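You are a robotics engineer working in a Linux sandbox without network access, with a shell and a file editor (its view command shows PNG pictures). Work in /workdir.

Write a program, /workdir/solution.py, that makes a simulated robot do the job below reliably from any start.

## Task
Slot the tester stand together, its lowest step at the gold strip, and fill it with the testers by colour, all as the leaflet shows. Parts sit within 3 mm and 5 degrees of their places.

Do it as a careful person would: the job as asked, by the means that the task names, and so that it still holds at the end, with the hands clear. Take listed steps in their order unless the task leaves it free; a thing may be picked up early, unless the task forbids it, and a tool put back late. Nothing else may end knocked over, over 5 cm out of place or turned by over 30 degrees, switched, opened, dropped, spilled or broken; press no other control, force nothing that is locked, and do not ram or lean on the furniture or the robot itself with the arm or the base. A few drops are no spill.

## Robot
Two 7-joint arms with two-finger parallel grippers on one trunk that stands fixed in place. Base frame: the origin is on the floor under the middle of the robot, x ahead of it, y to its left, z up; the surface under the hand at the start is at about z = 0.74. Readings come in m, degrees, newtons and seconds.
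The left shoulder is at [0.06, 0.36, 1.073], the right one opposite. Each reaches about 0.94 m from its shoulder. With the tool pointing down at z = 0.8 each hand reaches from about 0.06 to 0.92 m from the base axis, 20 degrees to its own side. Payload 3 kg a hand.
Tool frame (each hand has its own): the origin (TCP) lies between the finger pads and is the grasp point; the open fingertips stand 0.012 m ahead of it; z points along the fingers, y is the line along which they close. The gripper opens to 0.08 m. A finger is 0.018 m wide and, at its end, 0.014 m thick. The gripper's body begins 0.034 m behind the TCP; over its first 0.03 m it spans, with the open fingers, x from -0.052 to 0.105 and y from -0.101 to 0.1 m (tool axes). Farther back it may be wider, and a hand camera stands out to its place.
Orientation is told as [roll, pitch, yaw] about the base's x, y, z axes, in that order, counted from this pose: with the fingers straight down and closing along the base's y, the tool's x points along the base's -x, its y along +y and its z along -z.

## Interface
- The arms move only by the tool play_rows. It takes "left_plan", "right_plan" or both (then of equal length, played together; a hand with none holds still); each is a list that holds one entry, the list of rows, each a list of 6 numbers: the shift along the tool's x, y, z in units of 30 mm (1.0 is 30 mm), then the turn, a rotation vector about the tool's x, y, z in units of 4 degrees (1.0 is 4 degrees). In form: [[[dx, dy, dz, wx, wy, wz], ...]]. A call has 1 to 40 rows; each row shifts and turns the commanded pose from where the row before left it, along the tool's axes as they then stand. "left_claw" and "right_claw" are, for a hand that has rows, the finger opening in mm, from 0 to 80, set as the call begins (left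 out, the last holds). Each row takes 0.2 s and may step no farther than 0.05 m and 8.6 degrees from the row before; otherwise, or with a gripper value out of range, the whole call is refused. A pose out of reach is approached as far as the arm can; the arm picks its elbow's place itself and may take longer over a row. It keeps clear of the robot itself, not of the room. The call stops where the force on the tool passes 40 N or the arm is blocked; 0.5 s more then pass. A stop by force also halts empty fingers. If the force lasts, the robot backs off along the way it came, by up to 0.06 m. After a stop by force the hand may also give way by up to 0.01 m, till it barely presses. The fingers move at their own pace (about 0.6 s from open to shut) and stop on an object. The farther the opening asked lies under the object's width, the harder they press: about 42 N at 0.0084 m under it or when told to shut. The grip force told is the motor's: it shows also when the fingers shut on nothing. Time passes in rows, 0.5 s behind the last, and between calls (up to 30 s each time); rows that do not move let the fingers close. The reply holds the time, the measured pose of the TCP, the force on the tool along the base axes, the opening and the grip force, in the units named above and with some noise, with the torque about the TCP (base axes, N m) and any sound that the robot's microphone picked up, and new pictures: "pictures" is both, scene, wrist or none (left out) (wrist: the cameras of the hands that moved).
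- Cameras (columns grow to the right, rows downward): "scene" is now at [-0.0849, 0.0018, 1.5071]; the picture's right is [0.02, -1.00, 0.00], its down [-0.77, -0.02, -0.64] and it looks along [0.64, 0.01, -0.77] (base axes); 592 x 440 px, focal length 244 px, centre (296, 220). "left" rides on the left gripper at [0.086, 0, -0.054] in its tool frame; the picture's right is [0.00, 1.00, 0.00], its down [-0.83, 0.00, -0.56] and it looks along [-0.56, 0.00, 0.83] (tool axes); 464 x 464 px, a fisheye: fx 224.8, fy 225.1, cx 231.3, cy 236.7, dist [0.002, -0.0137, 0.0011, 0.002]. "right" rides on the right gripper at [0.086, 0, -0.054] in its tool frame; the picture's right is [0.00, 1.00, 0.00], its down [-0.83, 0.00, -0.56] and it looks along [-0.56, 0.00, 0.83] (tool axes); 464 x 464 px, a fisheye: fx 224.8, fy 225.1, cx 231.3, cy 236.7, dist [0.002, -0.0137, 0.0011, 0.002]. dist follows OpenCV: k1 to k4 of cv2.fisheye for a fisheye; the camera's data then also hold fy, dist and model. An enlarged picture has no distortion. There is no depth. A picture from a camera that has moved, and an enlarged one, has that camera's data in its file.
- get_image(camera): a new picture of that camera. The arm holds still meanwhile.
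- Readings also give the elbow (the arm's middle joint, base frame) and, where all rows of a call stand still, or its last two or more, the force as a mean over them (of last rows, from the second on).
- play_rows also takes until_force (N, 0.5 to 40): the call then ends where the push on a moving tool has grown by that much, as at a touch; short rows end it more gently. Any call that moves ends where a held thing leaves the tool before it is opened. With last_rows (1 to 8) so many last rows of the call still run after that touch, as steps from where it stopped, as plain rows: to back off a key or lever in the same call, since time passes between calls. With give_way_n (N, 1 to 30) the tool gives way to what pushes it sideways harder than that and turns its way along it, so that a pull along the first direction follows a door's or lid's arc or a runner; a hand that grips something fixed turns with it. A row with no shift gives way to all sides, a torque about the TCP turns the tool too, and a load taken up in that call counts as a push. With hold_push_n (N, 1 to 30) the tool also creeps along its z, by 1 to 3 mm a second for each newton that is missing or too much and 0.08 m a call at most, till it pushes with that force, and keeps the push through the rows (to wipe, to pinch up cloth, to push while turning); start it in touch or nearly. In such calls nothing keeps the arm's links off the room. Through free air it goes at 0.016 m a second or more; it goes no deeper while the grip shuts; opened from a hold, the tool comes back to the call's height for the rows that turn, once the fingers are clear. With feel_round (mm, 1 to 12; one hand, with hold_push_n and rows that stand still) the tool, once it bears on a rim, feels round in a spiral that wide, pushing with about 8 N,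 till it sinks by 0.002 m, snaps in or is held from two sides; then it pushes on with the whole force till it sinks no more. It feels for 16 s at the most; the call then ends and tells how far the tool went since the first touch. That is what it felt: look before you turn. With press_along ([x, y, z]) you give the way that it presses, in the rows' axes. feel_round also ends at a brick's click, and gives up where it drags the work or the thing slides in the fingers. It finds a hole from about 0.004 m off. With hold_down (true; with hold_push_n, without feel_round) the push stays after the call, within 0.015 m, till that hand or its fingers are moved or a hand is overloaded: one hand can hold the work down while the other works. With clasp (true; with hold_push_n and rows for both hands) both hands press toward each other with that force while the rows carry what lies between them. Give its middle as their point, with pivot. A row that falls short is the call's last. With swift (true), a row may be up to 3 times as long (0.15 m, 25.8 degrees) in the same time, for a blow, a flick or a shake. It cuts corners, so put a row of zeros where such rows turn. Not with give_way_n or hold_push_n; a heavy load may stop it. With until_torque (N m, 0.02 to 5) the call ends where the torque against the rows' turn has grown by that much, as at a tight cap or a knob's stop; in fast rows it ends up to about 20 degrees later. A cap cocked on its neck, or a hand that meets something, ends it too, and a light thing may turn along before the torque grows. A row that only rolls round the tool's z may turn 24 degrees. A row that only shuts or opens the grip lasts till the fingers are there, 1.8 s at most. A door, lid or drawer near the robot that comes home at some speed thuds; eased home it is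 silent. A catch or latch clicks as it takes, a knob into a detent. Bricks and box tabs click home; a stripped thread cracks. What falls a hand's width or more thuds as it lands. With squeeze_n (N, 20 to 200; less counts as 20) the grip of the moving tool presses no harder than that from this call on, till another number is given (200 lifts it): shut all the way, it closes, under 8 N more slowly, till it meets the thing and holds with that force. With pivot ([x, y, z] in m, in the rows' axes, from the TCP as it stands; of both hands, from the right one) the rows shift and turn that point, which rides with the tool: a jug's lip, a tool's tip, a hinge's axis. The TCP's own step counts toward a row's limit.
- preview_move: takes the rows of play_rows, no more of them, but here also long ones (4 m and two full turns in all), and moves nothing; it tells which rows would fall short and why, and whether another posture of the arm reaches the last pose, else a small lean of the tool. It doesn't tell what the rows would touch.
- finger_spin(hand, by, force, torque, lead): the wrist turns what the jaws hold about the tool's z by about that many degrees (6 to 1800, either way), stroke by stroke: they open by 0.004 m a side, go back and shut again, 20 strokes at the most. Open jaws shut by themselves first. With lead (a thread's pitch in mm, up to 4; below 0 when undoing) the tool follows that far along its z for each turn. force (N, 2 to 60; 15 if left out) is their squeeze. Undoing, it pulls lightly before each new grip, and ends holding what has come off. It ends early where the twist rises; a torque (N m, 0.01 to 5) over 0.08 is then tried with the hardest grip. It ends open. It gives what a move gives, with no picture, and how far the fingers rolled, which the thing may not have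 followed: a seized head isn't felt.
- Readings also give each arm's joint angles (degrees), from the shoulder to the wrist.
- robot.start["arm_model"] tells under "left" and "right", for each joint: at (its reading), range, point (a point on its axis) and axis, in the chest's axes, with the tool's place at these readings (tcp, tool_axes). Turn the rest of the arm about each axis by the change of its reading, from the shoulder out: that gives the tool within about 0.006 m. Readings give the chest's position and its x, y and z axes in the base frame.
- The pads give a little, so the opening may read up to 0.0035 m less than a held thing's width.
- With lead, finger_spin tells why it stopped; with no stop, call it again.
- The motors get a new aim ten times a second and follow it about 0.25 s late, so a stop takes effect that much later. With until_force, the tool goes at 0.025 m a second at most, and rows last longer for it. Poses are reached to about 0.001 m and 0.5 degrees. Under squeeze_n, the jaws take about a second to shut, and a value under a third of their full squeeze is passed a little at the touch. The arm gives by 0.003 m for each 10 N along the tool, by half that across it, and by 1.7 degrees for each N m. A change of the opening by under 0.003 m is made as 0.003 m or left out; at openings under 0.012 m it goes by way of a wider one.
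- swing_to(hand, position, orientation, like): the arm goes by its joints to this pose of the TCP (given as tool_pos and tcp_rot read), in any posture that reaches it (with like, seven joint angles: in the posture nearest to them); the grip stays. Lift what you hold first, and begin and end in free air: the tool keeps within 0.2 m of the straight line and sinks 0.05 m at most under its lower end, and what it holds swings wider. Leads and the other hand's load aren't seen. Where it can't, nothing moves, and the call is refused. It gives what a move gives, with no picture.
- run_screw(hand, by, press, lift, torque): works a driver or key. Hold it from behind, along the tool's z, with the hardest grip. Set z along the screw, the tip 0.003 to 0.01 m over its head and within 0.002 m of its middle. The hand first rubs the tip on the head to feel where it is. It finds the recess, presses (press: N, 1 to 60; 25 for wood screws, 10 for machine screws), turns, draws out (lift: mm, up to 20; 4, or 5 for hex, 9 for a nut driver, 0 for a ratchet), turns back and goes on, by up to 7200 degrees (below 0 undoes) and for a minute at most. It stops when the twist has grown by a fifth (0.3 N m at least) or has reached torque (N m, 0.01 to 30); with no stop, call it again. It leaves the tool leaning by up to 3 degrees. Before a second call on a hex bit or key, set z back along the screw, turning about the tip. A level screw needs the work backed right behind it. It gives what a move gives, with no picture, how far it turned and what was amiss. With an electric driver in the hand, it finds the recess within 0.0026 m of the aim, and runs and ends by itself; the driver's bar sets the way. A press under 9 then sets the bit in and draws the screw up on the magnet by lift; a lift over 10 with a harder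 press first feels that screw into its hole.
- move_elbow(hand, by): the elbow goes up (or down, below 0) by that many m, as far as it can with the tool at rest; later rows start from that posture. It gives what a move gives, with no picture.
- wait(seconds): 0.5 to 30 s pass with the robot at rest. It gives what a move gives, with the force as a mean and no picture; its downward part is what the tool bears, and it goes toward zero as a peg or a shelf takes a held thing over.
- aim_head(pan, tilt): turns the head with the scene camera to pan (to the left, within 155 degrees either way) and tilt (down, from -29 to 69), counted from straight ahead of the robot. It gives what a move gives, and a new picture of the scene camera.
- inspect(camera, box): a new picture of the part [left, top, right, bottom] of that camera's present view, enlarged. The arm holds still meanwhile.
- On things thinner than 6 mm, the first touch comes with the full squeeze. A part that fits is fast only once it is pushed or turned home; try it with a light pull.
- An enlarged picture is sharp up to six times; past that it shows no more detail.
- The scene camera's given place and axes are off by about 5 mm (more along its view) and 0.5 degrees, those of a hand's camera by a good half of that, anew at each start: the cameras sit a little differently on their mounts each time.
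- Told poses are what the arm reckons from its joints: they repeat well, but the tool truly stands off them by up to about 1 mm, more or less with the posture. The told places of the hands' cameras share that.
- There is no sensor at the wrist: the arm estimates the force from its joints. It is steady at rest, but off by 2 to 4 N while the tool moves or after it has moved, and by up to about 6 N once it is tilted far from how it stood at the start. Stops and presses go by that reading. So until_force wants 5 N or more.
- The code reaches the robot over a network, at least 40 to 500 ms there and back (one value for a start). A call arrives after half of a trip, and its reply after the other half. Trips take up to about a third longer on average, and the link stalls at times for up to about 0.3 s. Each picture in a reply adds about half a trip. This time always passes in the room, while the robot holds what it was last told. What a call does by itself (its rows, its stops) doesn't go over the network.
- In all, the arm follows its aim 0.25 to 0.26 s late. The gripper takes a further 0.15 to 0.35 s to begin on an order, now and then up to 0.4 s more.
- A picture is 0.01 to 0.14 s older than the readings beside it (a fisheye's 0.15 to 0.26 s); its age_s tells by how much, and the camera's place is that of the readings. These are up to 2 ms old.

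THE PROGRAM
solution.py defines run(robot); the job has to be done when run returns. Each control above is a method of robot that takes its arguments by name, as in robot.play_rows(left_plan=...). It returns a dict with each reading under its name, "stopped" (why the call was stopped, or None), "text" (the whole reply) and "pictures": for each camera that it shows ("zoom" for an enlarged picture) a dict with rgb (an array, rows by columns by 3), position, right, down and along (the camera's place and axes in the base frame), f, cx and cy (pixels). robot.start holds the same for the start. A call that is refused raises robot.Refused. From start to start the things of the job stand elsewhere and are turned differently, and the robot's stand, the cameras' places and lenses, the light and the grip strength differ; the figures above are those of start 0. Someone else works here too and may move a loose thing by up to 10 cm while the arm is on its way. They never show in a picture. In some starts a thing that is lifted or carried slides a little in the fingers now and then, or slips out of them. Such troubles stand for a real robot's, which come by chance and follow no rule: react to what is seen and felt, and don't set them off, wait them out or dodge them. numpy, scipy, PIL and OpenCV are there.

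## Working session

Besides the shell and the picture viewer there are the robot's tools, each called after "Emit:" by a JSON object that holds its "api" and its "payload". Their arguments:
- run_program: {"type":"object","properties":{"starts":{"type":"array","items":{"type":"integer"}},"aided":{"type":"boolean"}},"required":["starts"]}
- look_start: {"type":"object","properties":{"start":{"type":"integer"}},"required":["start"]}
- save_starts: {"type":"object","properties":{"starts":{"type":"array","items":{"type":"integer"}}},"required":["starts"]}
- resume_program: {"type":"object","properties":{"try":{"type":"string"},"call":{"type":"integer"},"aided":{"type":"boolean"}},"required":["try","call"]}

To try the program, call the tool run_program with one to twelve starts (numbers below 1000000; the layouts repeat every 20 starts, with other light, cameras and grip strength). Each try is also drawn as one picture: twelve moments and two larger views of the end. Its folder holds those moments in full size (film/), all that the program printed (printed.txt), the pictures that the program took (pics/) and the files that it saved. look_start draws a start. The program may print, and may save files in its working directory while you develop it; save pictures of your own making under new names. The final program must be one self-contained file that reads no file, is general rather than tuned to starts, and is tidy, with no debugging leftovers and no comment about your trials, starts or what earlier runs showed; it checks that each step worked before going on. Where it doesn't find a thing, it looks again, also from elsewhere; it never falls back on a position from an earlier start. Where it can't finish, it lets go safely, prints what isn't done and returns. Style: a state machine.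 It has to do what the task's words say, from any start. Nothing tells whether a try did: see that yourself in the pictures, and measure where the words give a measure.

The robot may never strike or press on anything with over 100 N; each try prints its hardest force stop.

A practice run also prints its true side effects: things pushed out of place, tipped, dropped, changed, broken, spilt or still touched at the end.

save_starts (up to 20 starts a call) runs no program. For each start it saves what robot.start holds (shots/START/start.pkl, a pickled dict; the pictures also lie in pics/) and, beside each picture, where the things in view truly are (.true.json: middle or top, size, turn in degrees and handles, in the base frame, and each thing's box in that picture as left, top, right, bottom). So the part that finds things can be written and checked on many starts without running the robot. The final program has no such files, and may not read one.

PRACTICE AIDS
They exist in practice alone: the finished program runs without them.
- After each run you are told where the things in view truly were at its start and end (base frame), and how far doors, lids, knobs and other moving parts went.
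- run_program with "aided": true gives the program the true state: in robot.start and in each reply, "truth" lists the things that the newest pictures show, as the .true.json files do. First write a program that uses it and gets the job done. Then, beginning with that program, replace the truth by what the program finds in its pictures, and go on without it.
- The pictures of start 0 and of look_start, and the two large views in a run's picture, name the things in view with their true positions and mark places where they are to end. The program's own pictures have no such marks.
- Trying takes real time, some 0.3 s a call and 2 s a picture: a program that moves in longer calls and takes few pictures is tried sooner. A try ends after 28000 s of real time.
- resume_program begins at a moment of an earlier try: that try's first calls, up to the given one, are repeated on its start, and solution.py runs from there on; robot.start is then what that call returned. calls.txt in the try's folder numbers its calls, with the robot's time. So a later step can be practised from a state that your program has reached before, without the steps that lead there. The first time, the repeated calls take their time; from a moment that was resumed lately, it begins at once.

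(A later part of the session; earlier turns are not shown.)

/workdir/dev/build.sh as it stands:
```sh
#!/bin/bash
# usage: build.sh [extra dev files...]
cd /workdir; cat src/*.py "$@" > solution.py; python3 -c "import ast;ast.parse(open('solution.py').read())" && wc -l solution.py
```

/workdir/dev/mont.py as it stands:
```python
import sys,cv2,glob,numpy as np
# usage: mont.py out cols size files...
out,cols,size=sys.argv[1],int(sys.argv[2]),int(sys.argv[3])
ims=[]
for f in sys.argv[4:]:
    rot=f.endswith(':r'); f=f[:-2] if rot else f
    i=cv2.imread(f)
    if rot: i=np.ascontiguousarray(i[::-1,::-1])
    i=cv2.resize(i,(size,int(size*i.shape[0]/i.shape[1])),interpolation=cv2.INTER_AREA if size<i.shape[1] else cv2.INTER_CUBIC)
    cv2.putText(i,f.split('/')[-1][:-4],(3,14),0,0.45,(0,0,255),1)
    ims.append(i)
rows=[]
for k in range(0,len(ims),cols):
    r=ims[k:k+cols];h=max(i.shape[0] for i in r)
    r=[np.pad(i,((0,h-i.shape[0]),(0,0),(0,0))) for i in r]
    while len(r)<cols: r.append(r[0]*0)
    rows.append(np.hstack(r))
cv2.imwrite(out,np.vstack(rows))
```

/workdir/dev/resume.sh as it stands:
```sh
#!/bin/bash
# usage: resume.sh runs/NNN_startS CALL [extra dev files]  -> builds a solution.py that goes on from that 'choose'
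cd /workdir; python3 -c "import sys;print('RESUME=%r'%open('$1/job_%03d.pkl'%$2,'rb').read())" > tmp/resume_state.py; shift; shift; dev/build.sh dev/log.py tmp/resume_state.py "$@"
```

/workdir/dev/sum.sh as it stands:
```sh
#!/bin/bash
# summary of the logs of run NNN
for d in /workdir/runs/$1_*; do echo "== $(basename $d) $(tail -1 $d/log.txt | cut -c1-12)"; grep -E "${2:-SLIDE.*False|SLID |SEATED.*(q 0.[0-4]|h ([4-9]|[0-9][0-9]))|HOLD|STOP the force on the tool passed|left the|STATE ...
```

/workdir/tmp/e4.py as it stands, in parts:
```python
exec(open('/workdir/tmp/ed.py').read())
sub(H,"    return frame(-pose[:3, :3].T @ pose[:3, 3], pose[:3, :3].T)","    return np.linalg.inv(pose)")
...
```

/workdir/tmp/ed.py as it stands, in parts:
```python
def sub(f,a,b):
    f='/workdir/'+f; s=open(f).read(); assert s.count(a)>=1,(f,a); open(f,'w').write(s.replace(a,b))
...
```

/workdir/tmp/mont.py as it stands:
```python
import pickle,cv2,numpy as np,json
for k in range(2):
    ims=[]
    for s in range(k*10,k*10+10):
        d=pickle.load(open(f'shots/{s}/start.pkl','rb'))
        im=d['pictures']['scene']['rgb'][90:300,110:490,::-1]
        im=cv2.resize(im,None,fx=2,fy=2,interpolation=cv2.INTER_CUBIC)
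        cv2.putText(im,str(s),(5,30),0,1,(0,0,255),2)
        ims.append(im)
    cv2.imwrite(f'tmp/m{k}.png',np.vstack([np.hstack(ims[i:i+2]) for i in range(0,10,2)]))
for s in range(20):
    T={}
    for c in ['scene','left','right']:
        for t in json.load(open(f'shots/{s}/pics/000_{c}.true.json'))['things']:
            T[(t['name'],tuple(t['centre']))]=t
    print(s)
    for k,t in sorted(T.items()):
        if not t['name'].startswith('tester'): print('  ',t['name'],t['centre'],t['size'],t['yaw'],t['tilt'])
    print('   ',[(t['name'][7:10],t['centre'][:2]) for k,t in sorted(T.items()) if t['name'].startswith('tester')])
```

View /workdir/runs/047_start320/film.png

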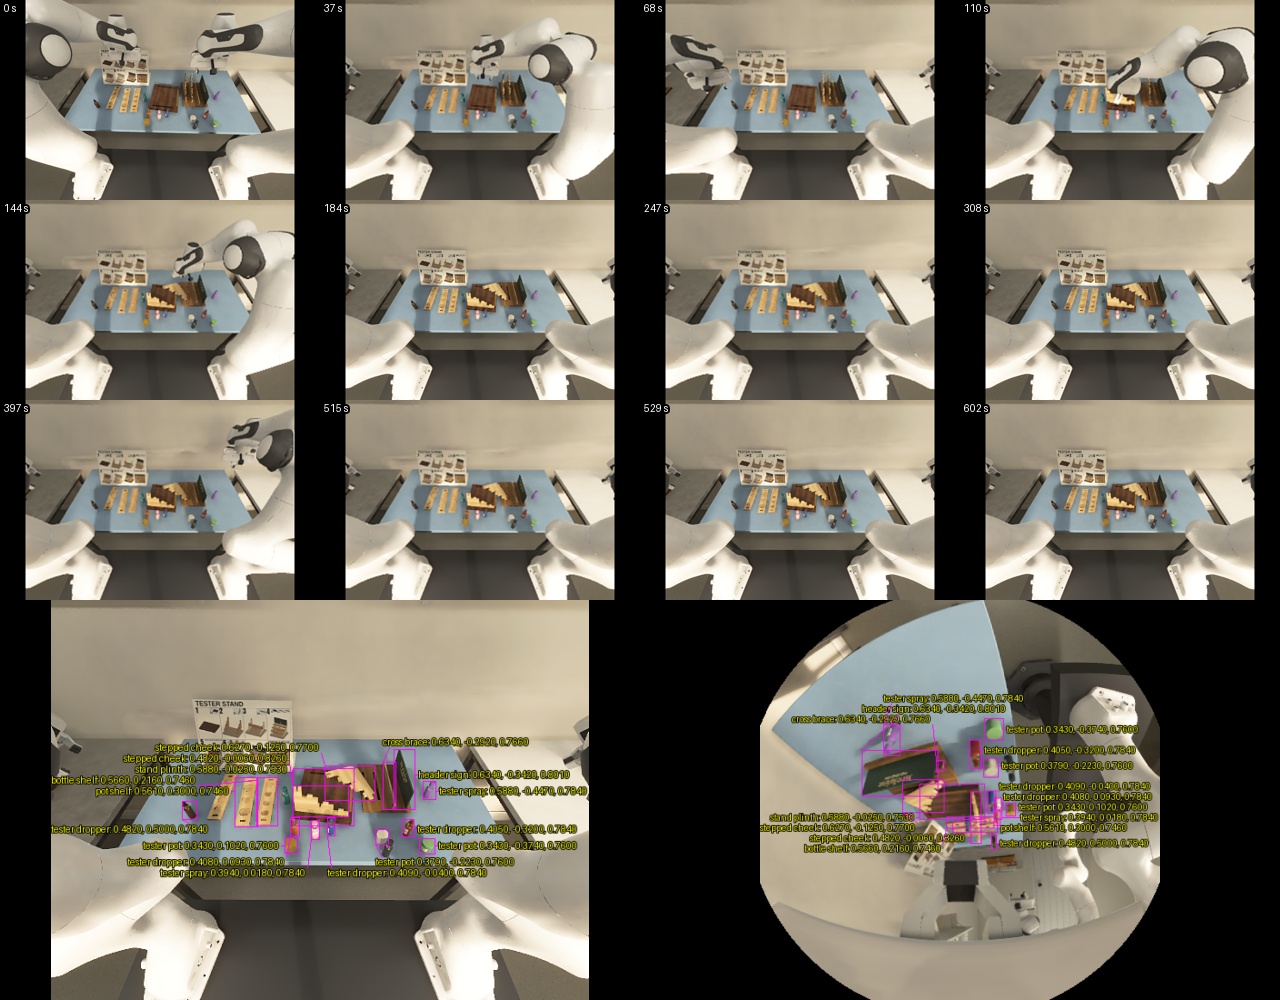

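```bash
cd /workdir; cat src/25_finding.py; cat tmp/drop_off.py; cat tmp/pic.py; ls runs/047_start320 | tr '\n' ' ' | cut -c1-1200
```

```text
# ---------------------------------------------------------------------------------------------------
# Finding things, by colour first
# ---------------------------------------------------------------------------------------------------

CELL = 4.0


@dataclass
class Looks:
    """How a thing shows on the table: patches of (materials, weight, points) that count for or against it."""
    shape: Shape
    rest: np.ndarray  # the shape's pose over its spot on the table
    yaws: range
    patches: list
    least_quality: float = 0.0  # of the edges' fit

    def __post_init__(self):
        self.patches = [(names.split(), weight, np.array(points, float)) for names, weight, points in self.patches]

    def matches(self, view, area, count):
        """The spots within the area, a convex outline, where the patches suit a picture best."""
        rim = int(max(np.hypot(*points[:, :2].T).max() for _, _, points in self.patches) / CELL) + 2
        xs, ys = (np.arange(low - rim * CELL, high + rim * CELL, CELL) for low, high in zip(area.min(0), area.max(0)))
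        rows, columns = len(xs) - 2 * rim, len(ys) - 2 * rim
        scores = np.zeros((len(self.yaws), rows, columns), np.float32)
        for materials, weight, points in self.patches:
            for z in np.unique(points[:, 2]):
                pixels = view.pixels(grid(xs, ys, [TABLE_Z + z])).reshape(len(xs), len(ys), 2)
                layer = sample(view.share(materials), pixels) * np.float32(weight / len(points))
                for score, yaw in zip(scores, self.yaws):
                    for i, j in (apply(turn(z=yaw), points[points[:, 2] == z])[:, :2] / CELL).round().astype(int) + rim:
                        score += layer[i:i + rows, j:j + columns]
        outline = ((area - area.min(0))[:, ::-1] / CELL).astype(np.int32)
        inside = cv2.fillConvexPoly(np.zeros_like(scores[0]), outline, 1)
        best, best_yaw = scores.max(0) * inside, scores.argmax(0)
        for _ in range(count):
            i, j = np.unravel_index(best.argmax(), best.shape)
            if best[i, j] > 0.2:
                yield shift(xs[i + rim], ys[j + rim], TABLE_Z) @ turn(z=self.yaws[best_yaw[i, j]])
            cv2.circle(best, (int(j), int(i)), int(30 / CELL), -1, -1)

    def score(self, views, spot, blockers):
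        """How well the patches suit all the pictures, leaving out what is hidden."""
        total = 0.0
        for materials, weight, points in self.patches:
            points = apply(spot, points)
            shares = [sample(view.share(materials), view.pixels(points)[None])[0] for view in views]
            shares = np.concatenate([share[view.shows(points, blockers)] for share, view in zip(shares, views)])
            total += weight * shares.sum() / max(len(shares), 0.5 * len(points))
        return total

    def find(self, views, blockers, area):
        """All likely places, the best first, as (merit, pose); none of them overlaps a blocker."""
        count = 10 if isinstance(self.shape, Turned) else 3
        spots, found = [spot for view in views for spot in self.matches(view, area, count)], []
        scored = sorted(((self.score(views, spot, blockers), spot) for spot in spots), key=lambda item: -item[0])
        for score, spot in scored:
            known = any(distance(spot @ self.rest, pose) < 20 for _, pose in found)
            if score > 0.25 and not known and not self.shape.overlaps(spot @ self.rest, blockers):
                prior = (5, 5, 0, 0, 0, 2.5 * (len(self.yaws) > 1))
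                fit = fit_pose(self.shape, views, spot @ self.rest, prior, blockers, pivot=inverse(self.rest))
                if fit.quality > self.least_quality:
                    found.append((score * fit.quality * min(1, 0.4 + fit.shown), fit.pose))
        return sorted(found, key=lambda item: -item[0])


def border(x, y, z):
    points = slab(-x, x, -y, y, z)
    return points[(np.abs(points[:, :2]) > (x - 1, y - 1)).any(1)]


def rings(radius, heights, count=6):
    return [(*point, z) for z in heights for point in circle(radius, count)]


def shelf_looks(shape, level=0):
    """A shelf that lies so high over the table."""
    rails = np.r_[slab(-120, 120, -22, -22, 12, 16), slab(-120, 120, 22, 22, 12, 16), slab(-100, 100, 0, 0, 12)]
    patches = [("wood yellow", 1, rails + (0, 0, level)), ("wood yellow", -0.7, border(134, 36, 12 + level))]
    return Looks(shape, shift(z=level), range(-90, 90, 4), patches)


def tester_looks(shape, materials):
    if shape is POT:
        inside, around = rings(13, (20, 40)) + rings(5, (40,)), rings(34, (20, 40), 10)
    else:
        inside, around = rings(7, (8, 48)) + rings(2, (76, 83)), rings(27, (8, 48, 83), 8)
    return Looks(shape, np.eye(4), range(1), [(materials, 1.2, inside), (materials, -1, around)], 0.44)


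def lying_looks(shape, materials):
    """A tester on its side, its top toward +x. A label may hide the colour of its lower half."""
    radius, half = shape.radius, shape.height / 2
    if shape is POT:
        top, body = grid([10, 14, 18], [-10, 0, 10], [radius]), grid([-16, -8], [-10, 0, 10], [radius])
    else:
        top, body = grid([31, 35, 39], [-2, 2], [radius]), grid([-39, 3], [-7, 0, 7], [radius])
    around = np.r_[grid([-half, 0, half], [-radius - 14, radius + 14], [radius]),
                   grid([-half - 14, half + 14], [0], [radius])]
    patches = [(materials, 0.6, top), (materials + " white" * (shape is POT), 0.6, body), (materials, -1, around)]
    return Looks(shape, shift(-half, 0, radius) @ turn(y=90), range(0, 360, 8), patches, 0.48)


def board_looks(shape, materials):
    """A board that has fallen on the table or on the rack: on its lower edge, or flat on either face."""
    rim = shape.samples[np.abs(shape.samples[:, 3, 1]) > 0.9][::7]
    outline, outward = rim[:, 0] * (1, 0, 1), rim[:, 2]
    top = outline[outward[:, 2] > 0.9]
    upright = [(1.2, top), (-0.35, top + (0, 10, 0)), (-0.35, top - (0, 10, 0))]
    flat = [(1, outline - 6 * outward), (-0.8, outline + 8 * outward)]
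    for level in (0, 20):
        for roll, patches, step in ((0, upright, 2), (90, flat, 4), (-90, flat, 4)):
            rest = shift(z=level - apply(turn(x=roll), shape.skin)[:, 2].min()) @ turn(x=roll)
            yield Looks(shape, rest, range(0, 360, step),
                        [(materials, weight, apply(rest, points).round(1)) for weight, points in patches])


def loaded_rack():
    shape = Shape().add(RACK, np.eye(4))
    for part, slot in RACK_SLOTS:
        shape.add(part, slot)
    return shape


PLINTH_LOOKS = Looks(PLINTH, shift(z=26), range(-180, 180, 5), [
    ("walnut brown", 0.7, slab(-125, 125, -85, 102, 26, 30)), ("walnut brown", -0.6, border(150, 127, 26)),
    ("yellow wood orange", 0.4, slab(-80, 80, -105, -105, 26))])
RACK_LOOKS = Looks(loaded_rack(), shift(z=20), range(-180, 180, 5), [
    ("sign black", 0.6, grid(range(-115, 116, 23), [-75], [35, 60, 108])),
    ("rack wood walnut", 0.5, slab(-125, 125, -50, 85, 20, 30)), ("table shade", -0.5, border(127, 87, 20)),
    ("sign black", -0.6, grid([-140, 140], [-75], [35, 60, 108]))])
LEAFLET_LOOKS = Looks(LEAFLET, np.eye(4), range(-30, 31, 5), [
    ("white grey", 0.6, apply(LEAFLET_FACE, np.r_[grid([0], range(-200, 201, 25), [8]),
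                                                  grid([0], [-205, 205], [30, 60, 90])])),
    ("white grey", -0.6, slab(-14, -14, -200, 200, 0)), ("table shade", 0.2, grid([-10, 10, 30], [-235, 235], [0])),
    ("table shade", -1, apply(LEAFLET_FACE, grid([0], range(-200, 201, 40), [30, 90]))),
    ("walnut brown wood rack sign", 0.5, apply(LEAFLET_FACE, grid([0], range(-180, -39, 20), [45, 60, 75])))])


def fit_toppled(shape, views, slot, blockers):
    """The best fits of a board that has come down on the rack by its slot, and has fallen over to either side."""
    foot = shift(z=shape.skin[:, 2].min())
    starts = [raised(slot @ foot, 16) @ turn(x=roll) @ inverse(foot) for roll in range(-90, 91, 9)]
    rough = [fit_pose(shape, views, start, (8, 8, 6, 4, 2, 2), blockers, foot, jumps=3) for start in starts]
    return [fit_pose(shape, views, fit.pose, (3, 3, 3, 2, 2, 2), blockers)
            for fit in sorted(rough, key=lambda fit: -fit.quality)[:4]]


def shelf_kind(views, pose):
    """The shelf whose pockets suit the pictures best."""
    def quality(pockets, radius):
        rims = Shape()
        for x in pockets:
            rims.rim(circle(radius, 32, (x, 0)), 12)
        return fit_pose(rims, views, pose, (1, 1, 0, 0, 0, 0), jumps=0).quality

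    return POT_SHELF if quality(POT_POCKETS, 21) > quality(BOTTLE_POCKETS, 14.85) else BOTTLE_SHELF


def table_outline(view):
    """The convex outline of the table's top; seen at two levels, so that its side faces are left out."""
    xs, ys = np.arange(100, 1100, CELL), np.arange(-850, 850, CELL)
    levels = [grid(xs, ys, [z]).reshape(len(xs), len(ys), 3) for z in (TABLE_Z, TABLE_Z - 30)]
    outlines = []
    for points in levels:
        blue = sample(view.share(["table", "shade"]), view.pixels(points)) > 0.6
        wide = cv2.morphologyEx(blue.astype(np.uint8), cv2.MORPH_OPEN, np.ones((9, 9), np.uint8))
        outlines.append(cv2.convexHull(points[wide > 0][:, :2].astype(np.float32)))
    return overlap(*outlines)


def overlap(outline, other):
    """The outline of what two convex outlines have in common."""
    corners = cv2.intersectConvexConvex(np.float32(outline), np.float32(other))[1]
    return np.float32(outline) if corners is None else corners[:, 0]
exec(open('/workdir/tmp/pic.py').read())
import time
np.set_printoptions(precision=1,suppress=True,linewidth=200)
def cases(pattern):
    for d in sorted(glob.glob('/workdir/runs/'+pattern)):
        lines=open(d+'/log.txt').read().split('\n'); looks=[]; fresh=False; zooms=sorted(glob.glob(d+'/pics/*_zoom.png'))
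        for i,l in enumerate(lines):
            w=l.split()
            if 'STATE search' in l: fresh=True
            if 'LOOK' in l: looks.append((int(w[-1]),w[-2]))
            if 'DROPPED' in l and fresh:
                fresh=False; name=' '.join(w[3:5])
                vs=[own_view(d,n,s) for n,s in looks[-2:]]; S=vs[-1][1]; W,T=world_of(S)
                job=pickle.load(open(sorted(f for f in glob.glob(d+'/job_*.pkl') if int(f[-7:-4])<=looks[-1][0])[-1],'rb')); W.table=job['table']
                last=int(os.path.basename(_idx[d,looks[-1][1]][looks[-1][0]])[:3])
                z=next(f for f in zooms if int(os.path.basename(f)[:3])>last)
                t=T[name]; t.lost_at=job['lost'][name][0]; t.lost_at=W.rack.pose if t.lost_at is None else t.lost_at; t.grip=t.grips[0]
                yield os.path.basename(d),looks[-1][0],W,t,[v for v,_ in vs]+[W.align(View(load(z),S['scene']))],' '.join(w[5:])
if __name__=='__main__':
    for d,n,W,t,views,was in cases(sys.argv[1]):
        if t not in W.racked: continue
        t0=time.time(); r=W.find_dropped(t,views,t.lost_at)
        q=fit_pose(t.shape,views,t.pose,(0,)*6,W.solids([t]),jumps=0) if r else None
        print(d,n,t.name,'was',was,'| now',r and change_of(t.pose),r and 'q %.2f %d'%(q.quality,q.count),'%.1fs'%(time.time()-t0),flush=True)
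exec(open('/workdir/dev/dbg.py').read())
import os,re
_idx={}
def own_view(d,n,side):
    S=pickle.load(open(f'{d}/st_{n:03d}.pkl','rb')); tool=S['tools'][side][0]
    if (d,side) not in _idx:
        fs=sorted(f for f in glob.glob(f'{d}/pics/*_{side}.json') if not os.path.basename(f).startswith('000'))
        ns=[int(l.split()[-1]) for l in open(d+'/log.txt') if 'LOOK '+side in l]
        _idx[d,side]=dict(zip(ns,fs[len(fs)-len(ns):]))
    f=_idx[d,side][n]; p=load(f[:-5]+'.png')
    assert np.linalg.norm(np.array(p['position'])*1000-apply(tool,[86,0,-54]))<2
    return View(p,S['corr'][side],moved(fingers(S['tools'][side][1])+PALM,tool)),S
def world_of(S):
    W=World(); T={t.name:t for t in W.things}
    for k,p,q in S['things']: T[k].local=p
    for k,p,q in S['things']:
        if q in('plinth','rack') and p is not None: T[k].set(p,T[q])
    return W,T
calls.txt film film.png job_031.pkl job_057.pkl job_067.pkl job_117.pkl job_168.pkl job_219.pkl log.txt ov_008.jpg ov_010.jpg ov_012.jpg ov_016.jpg ov_018.jpg ov_020.jpg ov_022.jpg ov_031.jpg ov_034.jpg ov_041.jpg ov_043.jpg ov_046.jpg ov_048.jpg ov_051.jpg ov_053.jpg ov_055.jpg ov_057.jpg ov_060.jpg ov_071.jpg ov_073.jpg ov_076.jpg ov_078.jpg ov_080.jpg ov_083.jpg ov_086.jpg ov_088.jpg ov_091.jpg ov_122.jpg ov_124.jpg ov_127.jpg ov_129.jpg ov_131.jpg ov_134.jpg ov_137.jpg ov_139.jpg ov_142.jpg ov_173.jpg ov_175.jpg ov_178.jpg ov_180.jpg ov_182.jpg ov_185.jpg ov_188.jpg ov_190.jpg ov_193.jpg pics printed.txt solution.py st_008.pkl st_010.pkl st_012.pkl st_016.pkl st_018.pkl st_020.pkl st_022.pkl st_025.pkl st_028.pkl st_031.pkl st_034.pkl st_041.pkl st_046.pkl st_051.pkl st_055.pkl st_060.pkl st_071.pkl st_073.pkl st_078.pkl st_080.pkl st_086.pkl st_088.pkl st_096.pkl st_099.pkl st_102.pkl st_105.pkl st_108.pkl st_111.pkl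 st_114.pkl st_117.pkl st_122.pkl st_124.pkl st_129.pkl st_131.pkl st_137.pkl st_139.pkl st_147.pkl st_150.pkl st_153.pkl st_156.pkl st_159.pkl st_162.pkl st_165.pkl st_168.pkl st_173.pkl st_175.pkl st_180.pkl st_182.pkl st_188.pkl st_190.pkl st_198.pkl st_201.pkl 
```

```bash
cd /workdir; python3 dev/mont.py tmp/m.jpg 3 620 runs/047_start320/ov_071.jpg runs/047_start320/ov_073.jpg runs/047_start320/ov_076.jpg; grep -n "#76 " runs/047_start320/log.txt | cut -c1-150 | head -60
```

```text
174:159.4 #76    SIDE scene 76 f 1152
175:159.4 #76       fit group9 pr 3 d [-1.   0.1  0.7  0.   0.1  0.1] q 0.67 800 1.0
176:159.4 #76       fit CHEEK pr 1.5 d [ 0.7 -1.5 -0.5  0.5  0.4  0.9] q 0.06 646 1.9
177:159.4 #76       fit CHEEK pr 3 d [-0.1 -0.4 -0.7  0.2  1.7  0.2] q 0.08 641 1.8
178:159.4 #76    SEATED right cheek q 0.06 h 0.3
179:159.4 #76       fit CHEEK pr 8 d [-0.1  0.7  2.4  0.5  3.4 -0.5] q 0.13 874 2.4
180:159.4 #76       fit CHEEK pr 8 d [-3.9 -0.7 -1.4 -0.2  0.7 -0.1] q 0.13 885 2.5
181:159.4 #76       fit CHEEK pr 8 d [ 4.3 -0.3  3.7 -1.7 -3.3  0.1] q 0.16 885 2.4
182:159.4 #76       fit CHEEK pr 5 d [-1.4 -8.   0.   0.  -0.   2.4] q 0.11 1018 2.8
183:159.4 #76       fit CHEEK pr 5 d [ 0.1 -5.3  0.   0.   0.  -0. ] q 0.08 837 2.3
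184:159.4 #76       fit CHEEK pr 5 d [ 2.6 -7.3 -0.   0.   0.  -3.7] q 0.12 852 2.2
185:159.4 #76       fit CHEEK pr 5 d [-4.2  0.4  0.   0.  -0.  -1.4] q 0.07 941 2.5
186:159.4 #76       fit CHEEK pr 5 d [ 3.5  1.9  0.  -0.   0.  -2.9] q 0.15 909 2.6
187:159.4 #76       fit CHEEK pr 5 d [ 1.7 -0.2  0.  -0.  -0.   1.1] q 0.14 644 1.8
188:159.4 #76       fit CHEEK pr 5 d [ 7.8 -5.5 -0.   0.   0.  -0.6] q 0.21 770 2.2
189:159.4 #76       fit CHEEK pr 8 d [ 5.2  0.7 -4.1 -1.  -2.2 -0.8] q 0.14 910 2.5
190:159.4 #76       fit CHEEK pr 8 d [ 3.2  5.5  3.3  0.5  0.1 -0.2] q 0.25 887 2.5
191:159.4 #76       fit CHEEK pr 8 d [-1.6  5.6 -5.6  4.1 -0.  -0.4] q 0.20 745 2.0
192:159.4 #76       fit CHEEK pr 8 d [-8.3  6.5  3.9  1.5 -0.1 -0.2] q 0.19 870 2.4
193:159.4 #76       fit CHEEK pr 8 d [-13.4   0.1   0.4  -3.5  -0.3   0.2] q 0.12 858 2.4
194:159.4 #76       fit CHEEK pr 8 d [-1.8  3.  -5.8  0.7 -0.2 -0.1] q 0.18 902 2.5
195:159.4 #76       fit CHEEK pr 8 d [-0.5  7.9  3.2  9.2 -0.4 -0.3] q 0.19 950 2.6
196:159.4 #76       fit CHEEK pr 8 d [-9.4  8.4  1.8  0.8 -0.4 -0.1] q 0.20 952 2.7
197:159.4 #76       fit CHEEK pr 8 d [-9.3  8.6  0.9 -4.  -0.3 -0.2] q 0.21 973 2.7
198:159.4 #76       fit CHEEK pr 8 d [-0.6 -0.5 -2.5  9.5 -0.6 -0.1] q 0.23 836 2.4
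199:159.4 #76       fit CHEEK pr 8 d [-1.3 -0.6 -3.   0.7 -0.6  0. ] q 0.23 837 2.4
200:159.4 #76       fit CHEEK pr 8 d [ 9.4 -0.6 -3.3 -7.9  0.7  0.2] q 0.18 770 2.2
201:159.4 #76       fit CHEEK pr 8 d [ 4.  -0.9 -2.6  0.7 -0.3 -0. ] q 0.23 984 2.7
202:159.4 #76       fit CHEEK pr 8 d [10.2 -1.2 -2.6 -2.9 -0.7  0.3] q 0.18 957 2.7
203:159.4 #76       fit CHEEK pr 8 d [-11.1  -1.7  -3.3   0.4   0.8  -0.6] q 0.18 876 2.4
204:159.4 #76       fit CHEEK pr 8 d [ 4.3 -2.3 -3.2 -8.6  0.9 -0.8] q 0.18 838 2.4
205:159.4 #76       fit CHEEK pr 8 d [-1.8  1.   5.5  2.5  0.6 -0.2] q 0.23 951 2.6
206:159.4 #76       fit CHEEK pr 8 d [ 0.4 -2.3 -3.2 -5.6  0.2  0. ] q 0.22 960 2.6
207:159.4 #76       fit CHEEK pr 8 d [-17.   -3.6  -4.4  -0.3  -0.2   0.1] q 0.23 842 2.3
208:159.4 #76       fit CHEEK pr 8 d [-3.4 -5.1 -5.7  0.1 -1.7  1.8] q 0.21 702 2.1
209:159.4 #76       fit CHEEK pr 8 d [28.4 -4.5 -5.  10.8 -0.1 -0. ] q 0.28 618 1.8
210:159.4 #76       fit CHEEK pr 8 d [-2.2 -5.2 -4.8  8.2  0.1  0.9] q 0.30 417 1.2
211:159.4 #76       fit CHEEK pr 8 d [-1.6 -5.9  5.8  1.   0.3  0.5] q 0.23 375 1.1
212:159.4 #76       fit CHEEK pr 3 d [-0.1 -0.  -0.   0.2  0.   0.1] q 0.30 415 1.2
213:159.4 #76       fit CHEEK pr 3 d [ 1.3 -0.4  0.   0.7 -0.2 -0.4] q 0.30 613 1.8
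214:159.4 #76       fit CHEEK pr 3 d [ 0.   0.  -0.1 -0.1 -0.   0.1] q 0.19 754 2.1
215:159.4 #76       fit CHEEK pr 3 d [ 1.6 -0.   0.   0.  -0.   0. ] q 0.25 389 1.2
216:159.4 #76    DROPPED right cheek False 
```

View /workdir/tmp/m.jpg

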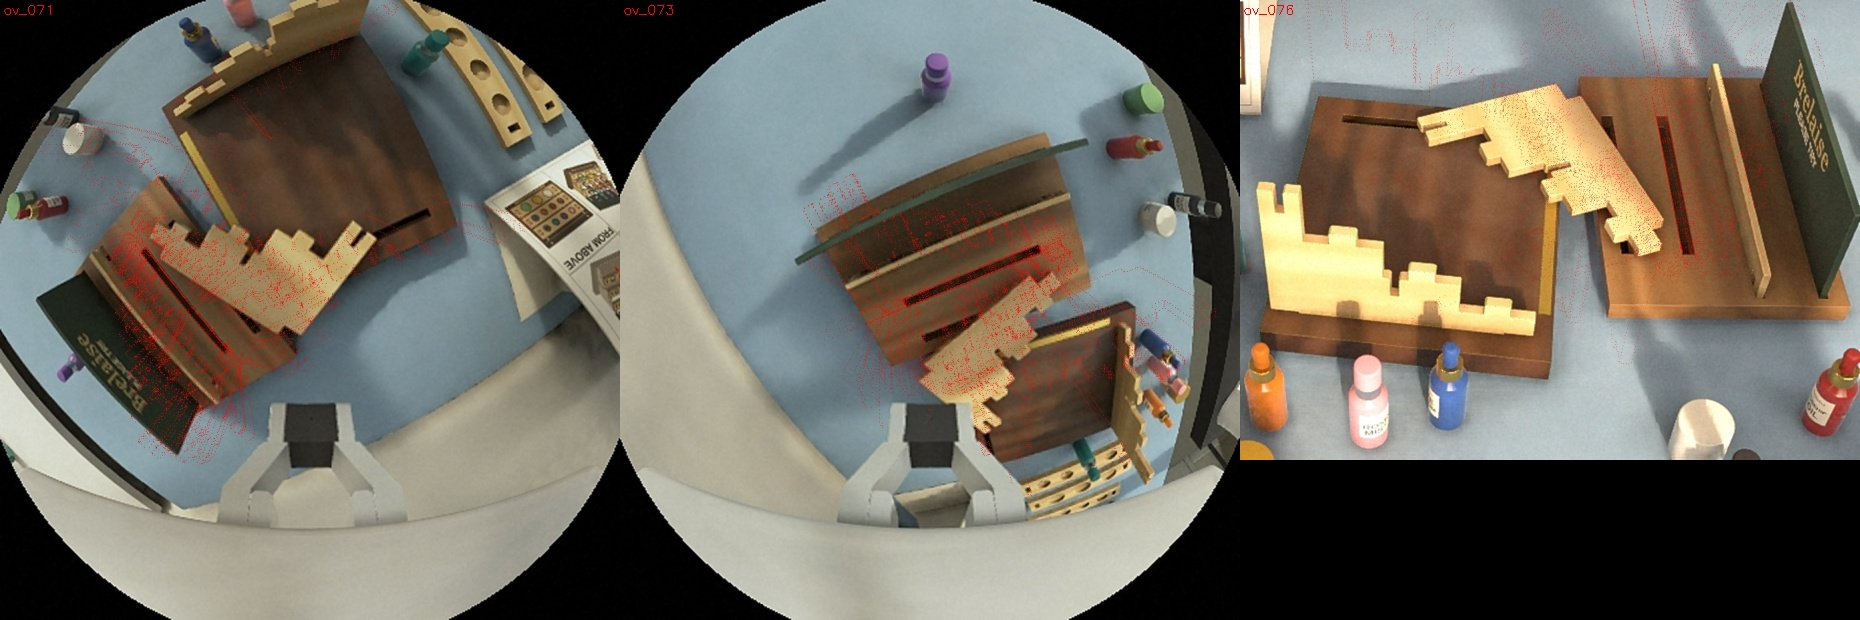

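```bash
cd /workdir; python3 - <<'E'
exec(open('/workdir/tmp/ed.py').read())
sub(F,"for level in (0, 20):","for level in (0, 20, 26):")
sub(F,"on the table or on the rack: on its lower edge","on the table, the rack or the plinth: on its lower edge")
E
dev/build.sh dev/log.py; cat dev/dbg.py | head -20; python3 tmp/drop_off.py '047_start320'; sed -n 1,75p src/20_vision.py
```

```text
2250 solution.py
import sys,glob,json,pickle
exec(''.join(open(f).read() for f in sorted(glob.glob('/workdir/src/*.py'))))
def load(f):
    z=json.load(open(f[:-4]+'.json'));z['rgb']=cv2.imread(f)[...,::-1];return z
def overlay(view,items,scale=2,blockers=(),im=None):
    if im is None: im=cv2.resize((view.rgb[...,::-1]*255).astype(np.uint8),None,fx=scale,fy=scale,interpolation=cv2.INTER_CUBIC)
    for shape,pose,col in items:
        P,_=shape.edges(apply(inverse(pose),view.eye)); P=apply(pose,P)
        ok=np.ones(len(P),bool)
        for s in list(blockers)+view.hand: ok&=~s.hides(view.eye,P+unit(view.eye-P),-0.2)
        for u in (view.pixels(P[ok])+0.5)*scale-0.5:
            if 0<=u[0]<im.shape[1]-1 and 0<=u[1]<im.shape[0]-1: im[int(u[1]+.5),int(u[0]+.5)]=col
    return im
def tpose(t,dz):
    return shift(*(np.array(t['centre'])*1000+[0,0,dz]))@turn(z=t['yaw'])
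def truth(s):
    T=json.load(open(f'/workdir/shots/{s%20}/pics/000_scene.true.json'))['things']
    N=['plinth','cheek1','cheek2','brace','sign','white','yellow','green','pshelf','brown','red','orange','blue','bshelf','pink','purple']
    dz={'plinth':13,'cheek1':-60.5,'cheek2':-60.5,'brace':-20,'sign':-55,'pshelf':-6,'bshelf':-6}
    out={n:tpose(t,dz.get(n,0)) for n,t in zip(N,T)}
047_start320 73 right cheek was False | now [ 646.2 -182.2  770.3  -88.9  -15.5   15.2] q 0.74 941 17.5s
047_start320 124 right cheek was False | now [ 646.1 -182.2  770.4  -88.9  -15.5   15.2] q 0.74 939 17.4s
047_start320 175 right cheek was False | now [ 646.1 -182.2  770.5  -88.9  -15.5   15.2] q 0.75 939 18.6s

# ---------------------------------------------------------------------------------------------------
# Pictures
# ---------------------------------------------------------------------------------------------------

TABLE_RGB = np.array([116, 140, 165], np.float32) / 255
# Hue, saturation and brightness of each material, once a picture is balanced on the table's blue.
COLOURS = {
    "table": (210, 0.30, 0.60), "shade": (212, 0.30, 0.38), "wood": (39, 0.40, 0.68), "walnut": (23, 0.37, 0.32),
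    "rack": (31, 0.48, 0.42), "sign": (110, 0.18, 0.20), "white": (60, 0.04, 0.80), "grey": (60, 0.04, 0.50),
    "yellow": (45, 0.69, 0.72), "green": (112, 0.32, 0.58), "pink": (340, 0.29, 0.72), "purple": (264, 0.44, 0.52),
    "teal": (178, 0.55, 0.52), "black": (220, 0.06, 0.21), "brown": (17, 0.52, 0.33), "red": (2, 0.63, 0.50),
    "orange": (28, 0.70, 0.72), "blue": (228, 0.55, 0.48),
}


def sample(image, pixels):
    """The image's values at an array of pixels with three axes; 0 outside."""
    pixels = np.clip(pixels, -1e4, 1e4).astype(np.float32)
    return cv2.remap(image, pixels[..., 0], pixels[..., 1], cv2.INTER_LINEAR)


class View:
    """A picture, with the pose of its camera and the solids of the hand that carries it."""

    def __init__(self, picture, correction=np.eye(4), hand=()):
        self.rgb = np.asarray(picture["rgb"], np.float32) / 255
        axes = np.array([picture["right"], picture["down"], picture["along"]], float).T
        self.told = frame(np.array(picture["position"]) * 1000, Rotation.from_matrix(axes).as_matrix())
        self.pose = self.told @ correction
        self.focal = np.array([picture["f"], picture.get("fy", picture["f"])], float)
        self.centre = np.array([picture["cx"], picture["cy"]], float)
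        self.distortion = picture["dist"] if picture.get("model") == "fisheye" else None
        self.size = np.array(self.rgb.shape[1::-1])
        self.hand = list(hand)

    @property
    def eye(self):
        return self.pose[:3, 3]

    def project(self, points):
        """Pixels of points that are given in the camera's axes."""
        if self.distortion is None:
            return self.centre + self.focal * points[..., :2] / np.maximum(points[..., 2:], 1e-3)
        radius = np.maximum(np.hypot(points[..., 0], points[..., 1]), 1e-9)
        angle = np.minimum(np.arctan2(radius, points[..., 2]), 1.5)
        bent = angle * (1 + sum(k * angle ** (2 * i + 2) for i, k in enumerate(self.distortion)))
        return self.centre + self.focal * points[..., :2] * (bent / radius)[..., None]

    def pixels(self, points):
        return self.project(apply(inverse(self.pose), points))

    def contains(self, pixels, margin=3):
        inside = ((pixels > margin) & (pixels < self.size - 1 - margin)).all(-1)
        if self.distortion is not None:
            inside &= np.linalg.norm(pixels - self.centre, axis=-1) < self.size[0] / 2 + 14 - margin
        return inside

    def shows(self, points, blockers):
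        """Which of the points are in sight."""
        seen = sample(self.free, self.pixels(points)[None])[0] > 0.99
        for solid in blockers:
            seen &= ~solid.hides(self.eye, points + unit(self.eye - points), grow=-0.2)
        return seen

    def share(self, materials):
        return sum(self.materials[name] for name in materials) * self.free

    @cached_property
    def free(self):
        """1 where the picture shows the room, 0 where it shows the hand or nothing."""
        mask = self.contains(grid(*map(np.arange, self.size)), 0).reshape(self.size).T.astype(np.uint8).copy()
        for solid in self.hand:
            points = solid.skin(8)
            for piece in np.array_split(points[np.argsort(self.pixels(points)[:, 0])], 1 + len(points) // 150):
```

```bash
cd /workdir; sed -n 62,70p runs/047_start320/calls.txt | cut -c1-150; dev/resume.sh runs/047_start320 67 dev/parts_only.py; cat dev/parts_only.py; dev/sum.sh 047 '' 170 14 | grep -v "find top shelf False" | head -120
```

```text
62 138.4 s play_rows
63 139.8 s play_rows
64 141.1 s play_rows
65 142.0 s play_rows
66 143.8 s swing_to
67 145.4 s wait
68 146.3 s play_rows
69 147.6 s play_rows
70 150.0 s swing_to
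2256 solution.py
_waiting=World.waiting
def waiting(self):
    w=_waiting(self)
    return w if (w and not w[0].is_round) else []
World.waiting=waiting
== 047_start320 601.8 #220 S
 45.4 #20    find white pot False   
143.8 #66     swing r 0  [ 683.4 -175.5  897.9] [ -0.2 -10.8  24.5] F [ 0.3  1.4 -0.8] gap 0.0 STOP the held thing left the tool stopped (right hand): the held thing left
143.8 #66 STATE recover
145.4 #67 STATE failed right cheek
145.4 #67 STATE search
159.4 #76    SEATED right cheek q 0.06 h 0.3
159.4 #76    DROPPED right cheek False 
183.7 #83    SEATED right cheek q 0.07 h -2.9
183.7 #83    DROPPED right cheek False 
208.7 #91    SEATED right cheek q 0.10 h -3.2
== 047_start322 687.2 #387 S
118.6 #72 STATE take header sign right turn 0 grip [0] seating False
== 047_start323 798.3 #388 S
165.8 #76 STATE take header sign right turn 180 grip [0] seating False
== 047_start324 764.1 #407 S
130.9 #72 STATE take header sign right turn 0 grip [0] seating False
545.9 #291    SLID brown dropper [0.4 0.  3.6 0.  0.1 0. ]
579.4 #306    SLID red dropper [ 2.5  0.   2.4  0.  -0.2  0. ]
608.8 #322    REFUSED swing_to it found no way there; nothing moved
== 047_start325 736.2 #414 S
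123.9 #72 STATE take header sign right turn 0 grip [0] seating False
184.2 #109    SLID cross brace [ 1.9  0.   0.4  0.  -0.2  0. ]
206.1 #124    SLID header sign [ 1.4  0.   2.   0.  -0.   0. ]
== 047_start326 714.0 #419 S
 42.9 #20 STATE draw_plinth
161.3 #89 STATE take header sign right turn 0 grip [0] seating False
245.5 #141    SLID header sign [ 2.4  0.  -2.2  0.  -0.2  0. ]
== 047_start327 932.1 #449 S
 52.7 #21 STATE set_aside black spray
 52.7 #21 STATE take black spray right turn 150 grip [0] seating False
 91.7 #34 STATE draw_plinth
217.0 #106 STATE take header sign right turn 0 grip [0] seating False
289.9 #143    SLID cross brace [ 0.   0.   0.5  0.  -0.1  0. ]
== 047_start328 853.6 #410 S
146.0 #72 STATE take header sign right turn 0 grip [0] seating False
== 047_start329 861.2 #506 S
 43.6 #20 STATE set_aside orange dropper
 43.6 #20 STATE take orange dropper right turn 150 grip [0] seating False
 82.6 #33 STATE set_aside teal spray
 82.6 #33 STATE take teal spray left turn 285 grip [0] seating False
108.3 #47 STATE set_aside brown dropper
108.3 #47 STATE take brown dropper left turn 165 grip [0] seating False
134.0 #61 STATE draw_plinth
252.6 #140 STATE take header sign right turn 0 grip [0] seating False
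324.3 #182     play_ l 3  [727.5 413.4 782.2] [  0.1   0.  -88.8] F [-0.2  0.7  0.1] gap 0.0 STOP the held thing left the tool 
324.3 #182 STATE recover
325.9 #183 STATE failed pot shelf
325.9 #183 STATE search
342.0 #192    SEATED pot shelf q 0.26 h 0.5
375.9 #207    SLIDE pot shelf l False end-home [-0.  -0.7 10.2] miss 14.8 fails 1
== 047_start330 823.8 #430 S
 48.8 #21 STATE draw_plinth
187.7 #94 STATE take header sign right turn 180 grip [0] seating False
248.8 #126    SLID cross brace [-0.9  0.  -0.8  0.   0.1  0. ]
280.4 #146    SLID header sign [-0.6  0.  -2.6  0.   0.3  0. ]
437.9 #232    find yellow pot False   near
== 047_start335 701.9 #395 S
 45.0 #20    find white pot False   
130.7 #73 STATE take header sign right turn 180 grip [0] seating False
568.1 #321 STATE set_aside white pot
568.1 #321 STATE take white pot right turn 345 grip [5] seating False
== 047_start336 816.9 #453 S
 45.0 #21 STATE set_aside purple spray
 45.0 #21 STATE take purple spray right turn 165 grip [0] seating False
 85.5 #34 STATE set_aside pink spray
 85.5 #34 STATE take pink spray right turn 15 grip [0] seating False
119.1 #48 STATE set_aside black spray
119.1 #48 STATE take black spray right turn 135 grip [0] seating False
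129.9 #51 STATE failed black spray
129.9 #51 STATE draw_plinth
249.7 #128 STATE take header sign right turn 0 grip [0] seating False
689.5 #380 STATE set_aside white pot
689.5 #380 STATE take white pot right turn 75 grip [0] seating False
713.4 #390    SLID white pot [ 2.2  0.   4.5  0.  -2.1  0. ]
```

Emit:
{"api": "resume_program", "payload": {"try": "runs/047_start320", "call": 67, "aided": true}}

```text
start 320: the program ran to its end; ended at 290 s after 69 calls; force stops 0; side effects: none; picture: runs/048_start320/film.png
truly, at the start (base frame, m): stand plinth middle [0.588, -0.025, 0.753], turned -7.0 degrees; stepped cheek middle [0.635, -0.192, 0.82], turned 0.0 degrees; stepped cheek middle [0.634, -0.242, 0.82], turned 0.0 degrees; cross brace middle [0.634, -0.292, 0.766], turned 0.0 degrees; header sign middle [0.634, -0.342, 0.801], turned 0.0 degrees; tester pot middle [0.379, -0.223, 0.76], turned 20.0 degrees; tester pot middle [0.343, 0.102, 0.76], turned 78.0 degrees; tester pot middle [0.343, -0.374, 0.76], turned -153.0 degrees; pot shelf middle [0.561, 0.3, 0.746], turned 3.0 degrees; tester dropper middle [0.482, 0.5, 0.784], turned 134.0 degrees; tester dropper middle [0.405, -0.32, 0.784], turned -160.0 degrees; tester dropper middle [0.408, 0.093, 0.784], turned 99.0 degrees; tester dropper middle [0.409, -0.04, 0.784], turned -175.0 degrees; bottle shelf middle [0.566, 0.216, 0.746], turned 0.0 degrees; tester spray middle [0.394, 0.018, 0.784], turned -60.0 degrees; tester spray middle [0.588, -0.447, 0.784], turned 37.0 degrees
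truly, at the end (base frame, m): stand plinth middle [0.588, -0.025, 0.753], turned -7.0 degrees; stepped cheek middle [0.482, -0.006, 0.826], turned 83.0 degrees; stepped cheek middle [0.696, -0.034, 0.826], turned 83.0 degrees; cross brace middle [0.634, -0.292, 0.766], turned 0.0 degrees; header sign middle [0.674, -0.395, 0.756], turned -4.0 degrees; tester pot middle [0.379, -0.223, 0.76], turned 20.0 degrees; tester pot middle [0.343, 0.102, 0.76], turned 78.0 degrees; tester pot middle [0.343, -0.374, 0.76], turned -153.0 degrees; pot shelf middle [0.561, 0.3, 0.746], turned 3.0 degrees; tester dropper middle [0.482, 0.5, 0.784], turned 134.0 degrees; tester dropper middle [0.405, -0.32, 0.784], turned -160.0 degrees; tester dropper middle [0.408, 0.093, 0.784], turned 99.0 degrees; tester dropper middle [0.409, -0.04, 0.784], turned -175.0 degrees; bottle shelf middle [0.566, 0.216, 0.746], turned 0.0 degrees; tester spray middle [0.394, 0.018, 0.784], turned -60.0 degrees; tester spray middle [0.588, -0.509, 0.754], turned 0.0 degrees
Not done: cross brace, pot shelf, middle shelf, top shelf, header sign, pink spray, purple spray, teal spray, black spray, brown dropper, red dropper, orange dropper, blue dropper, white pot, yellow pot, green pot
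```

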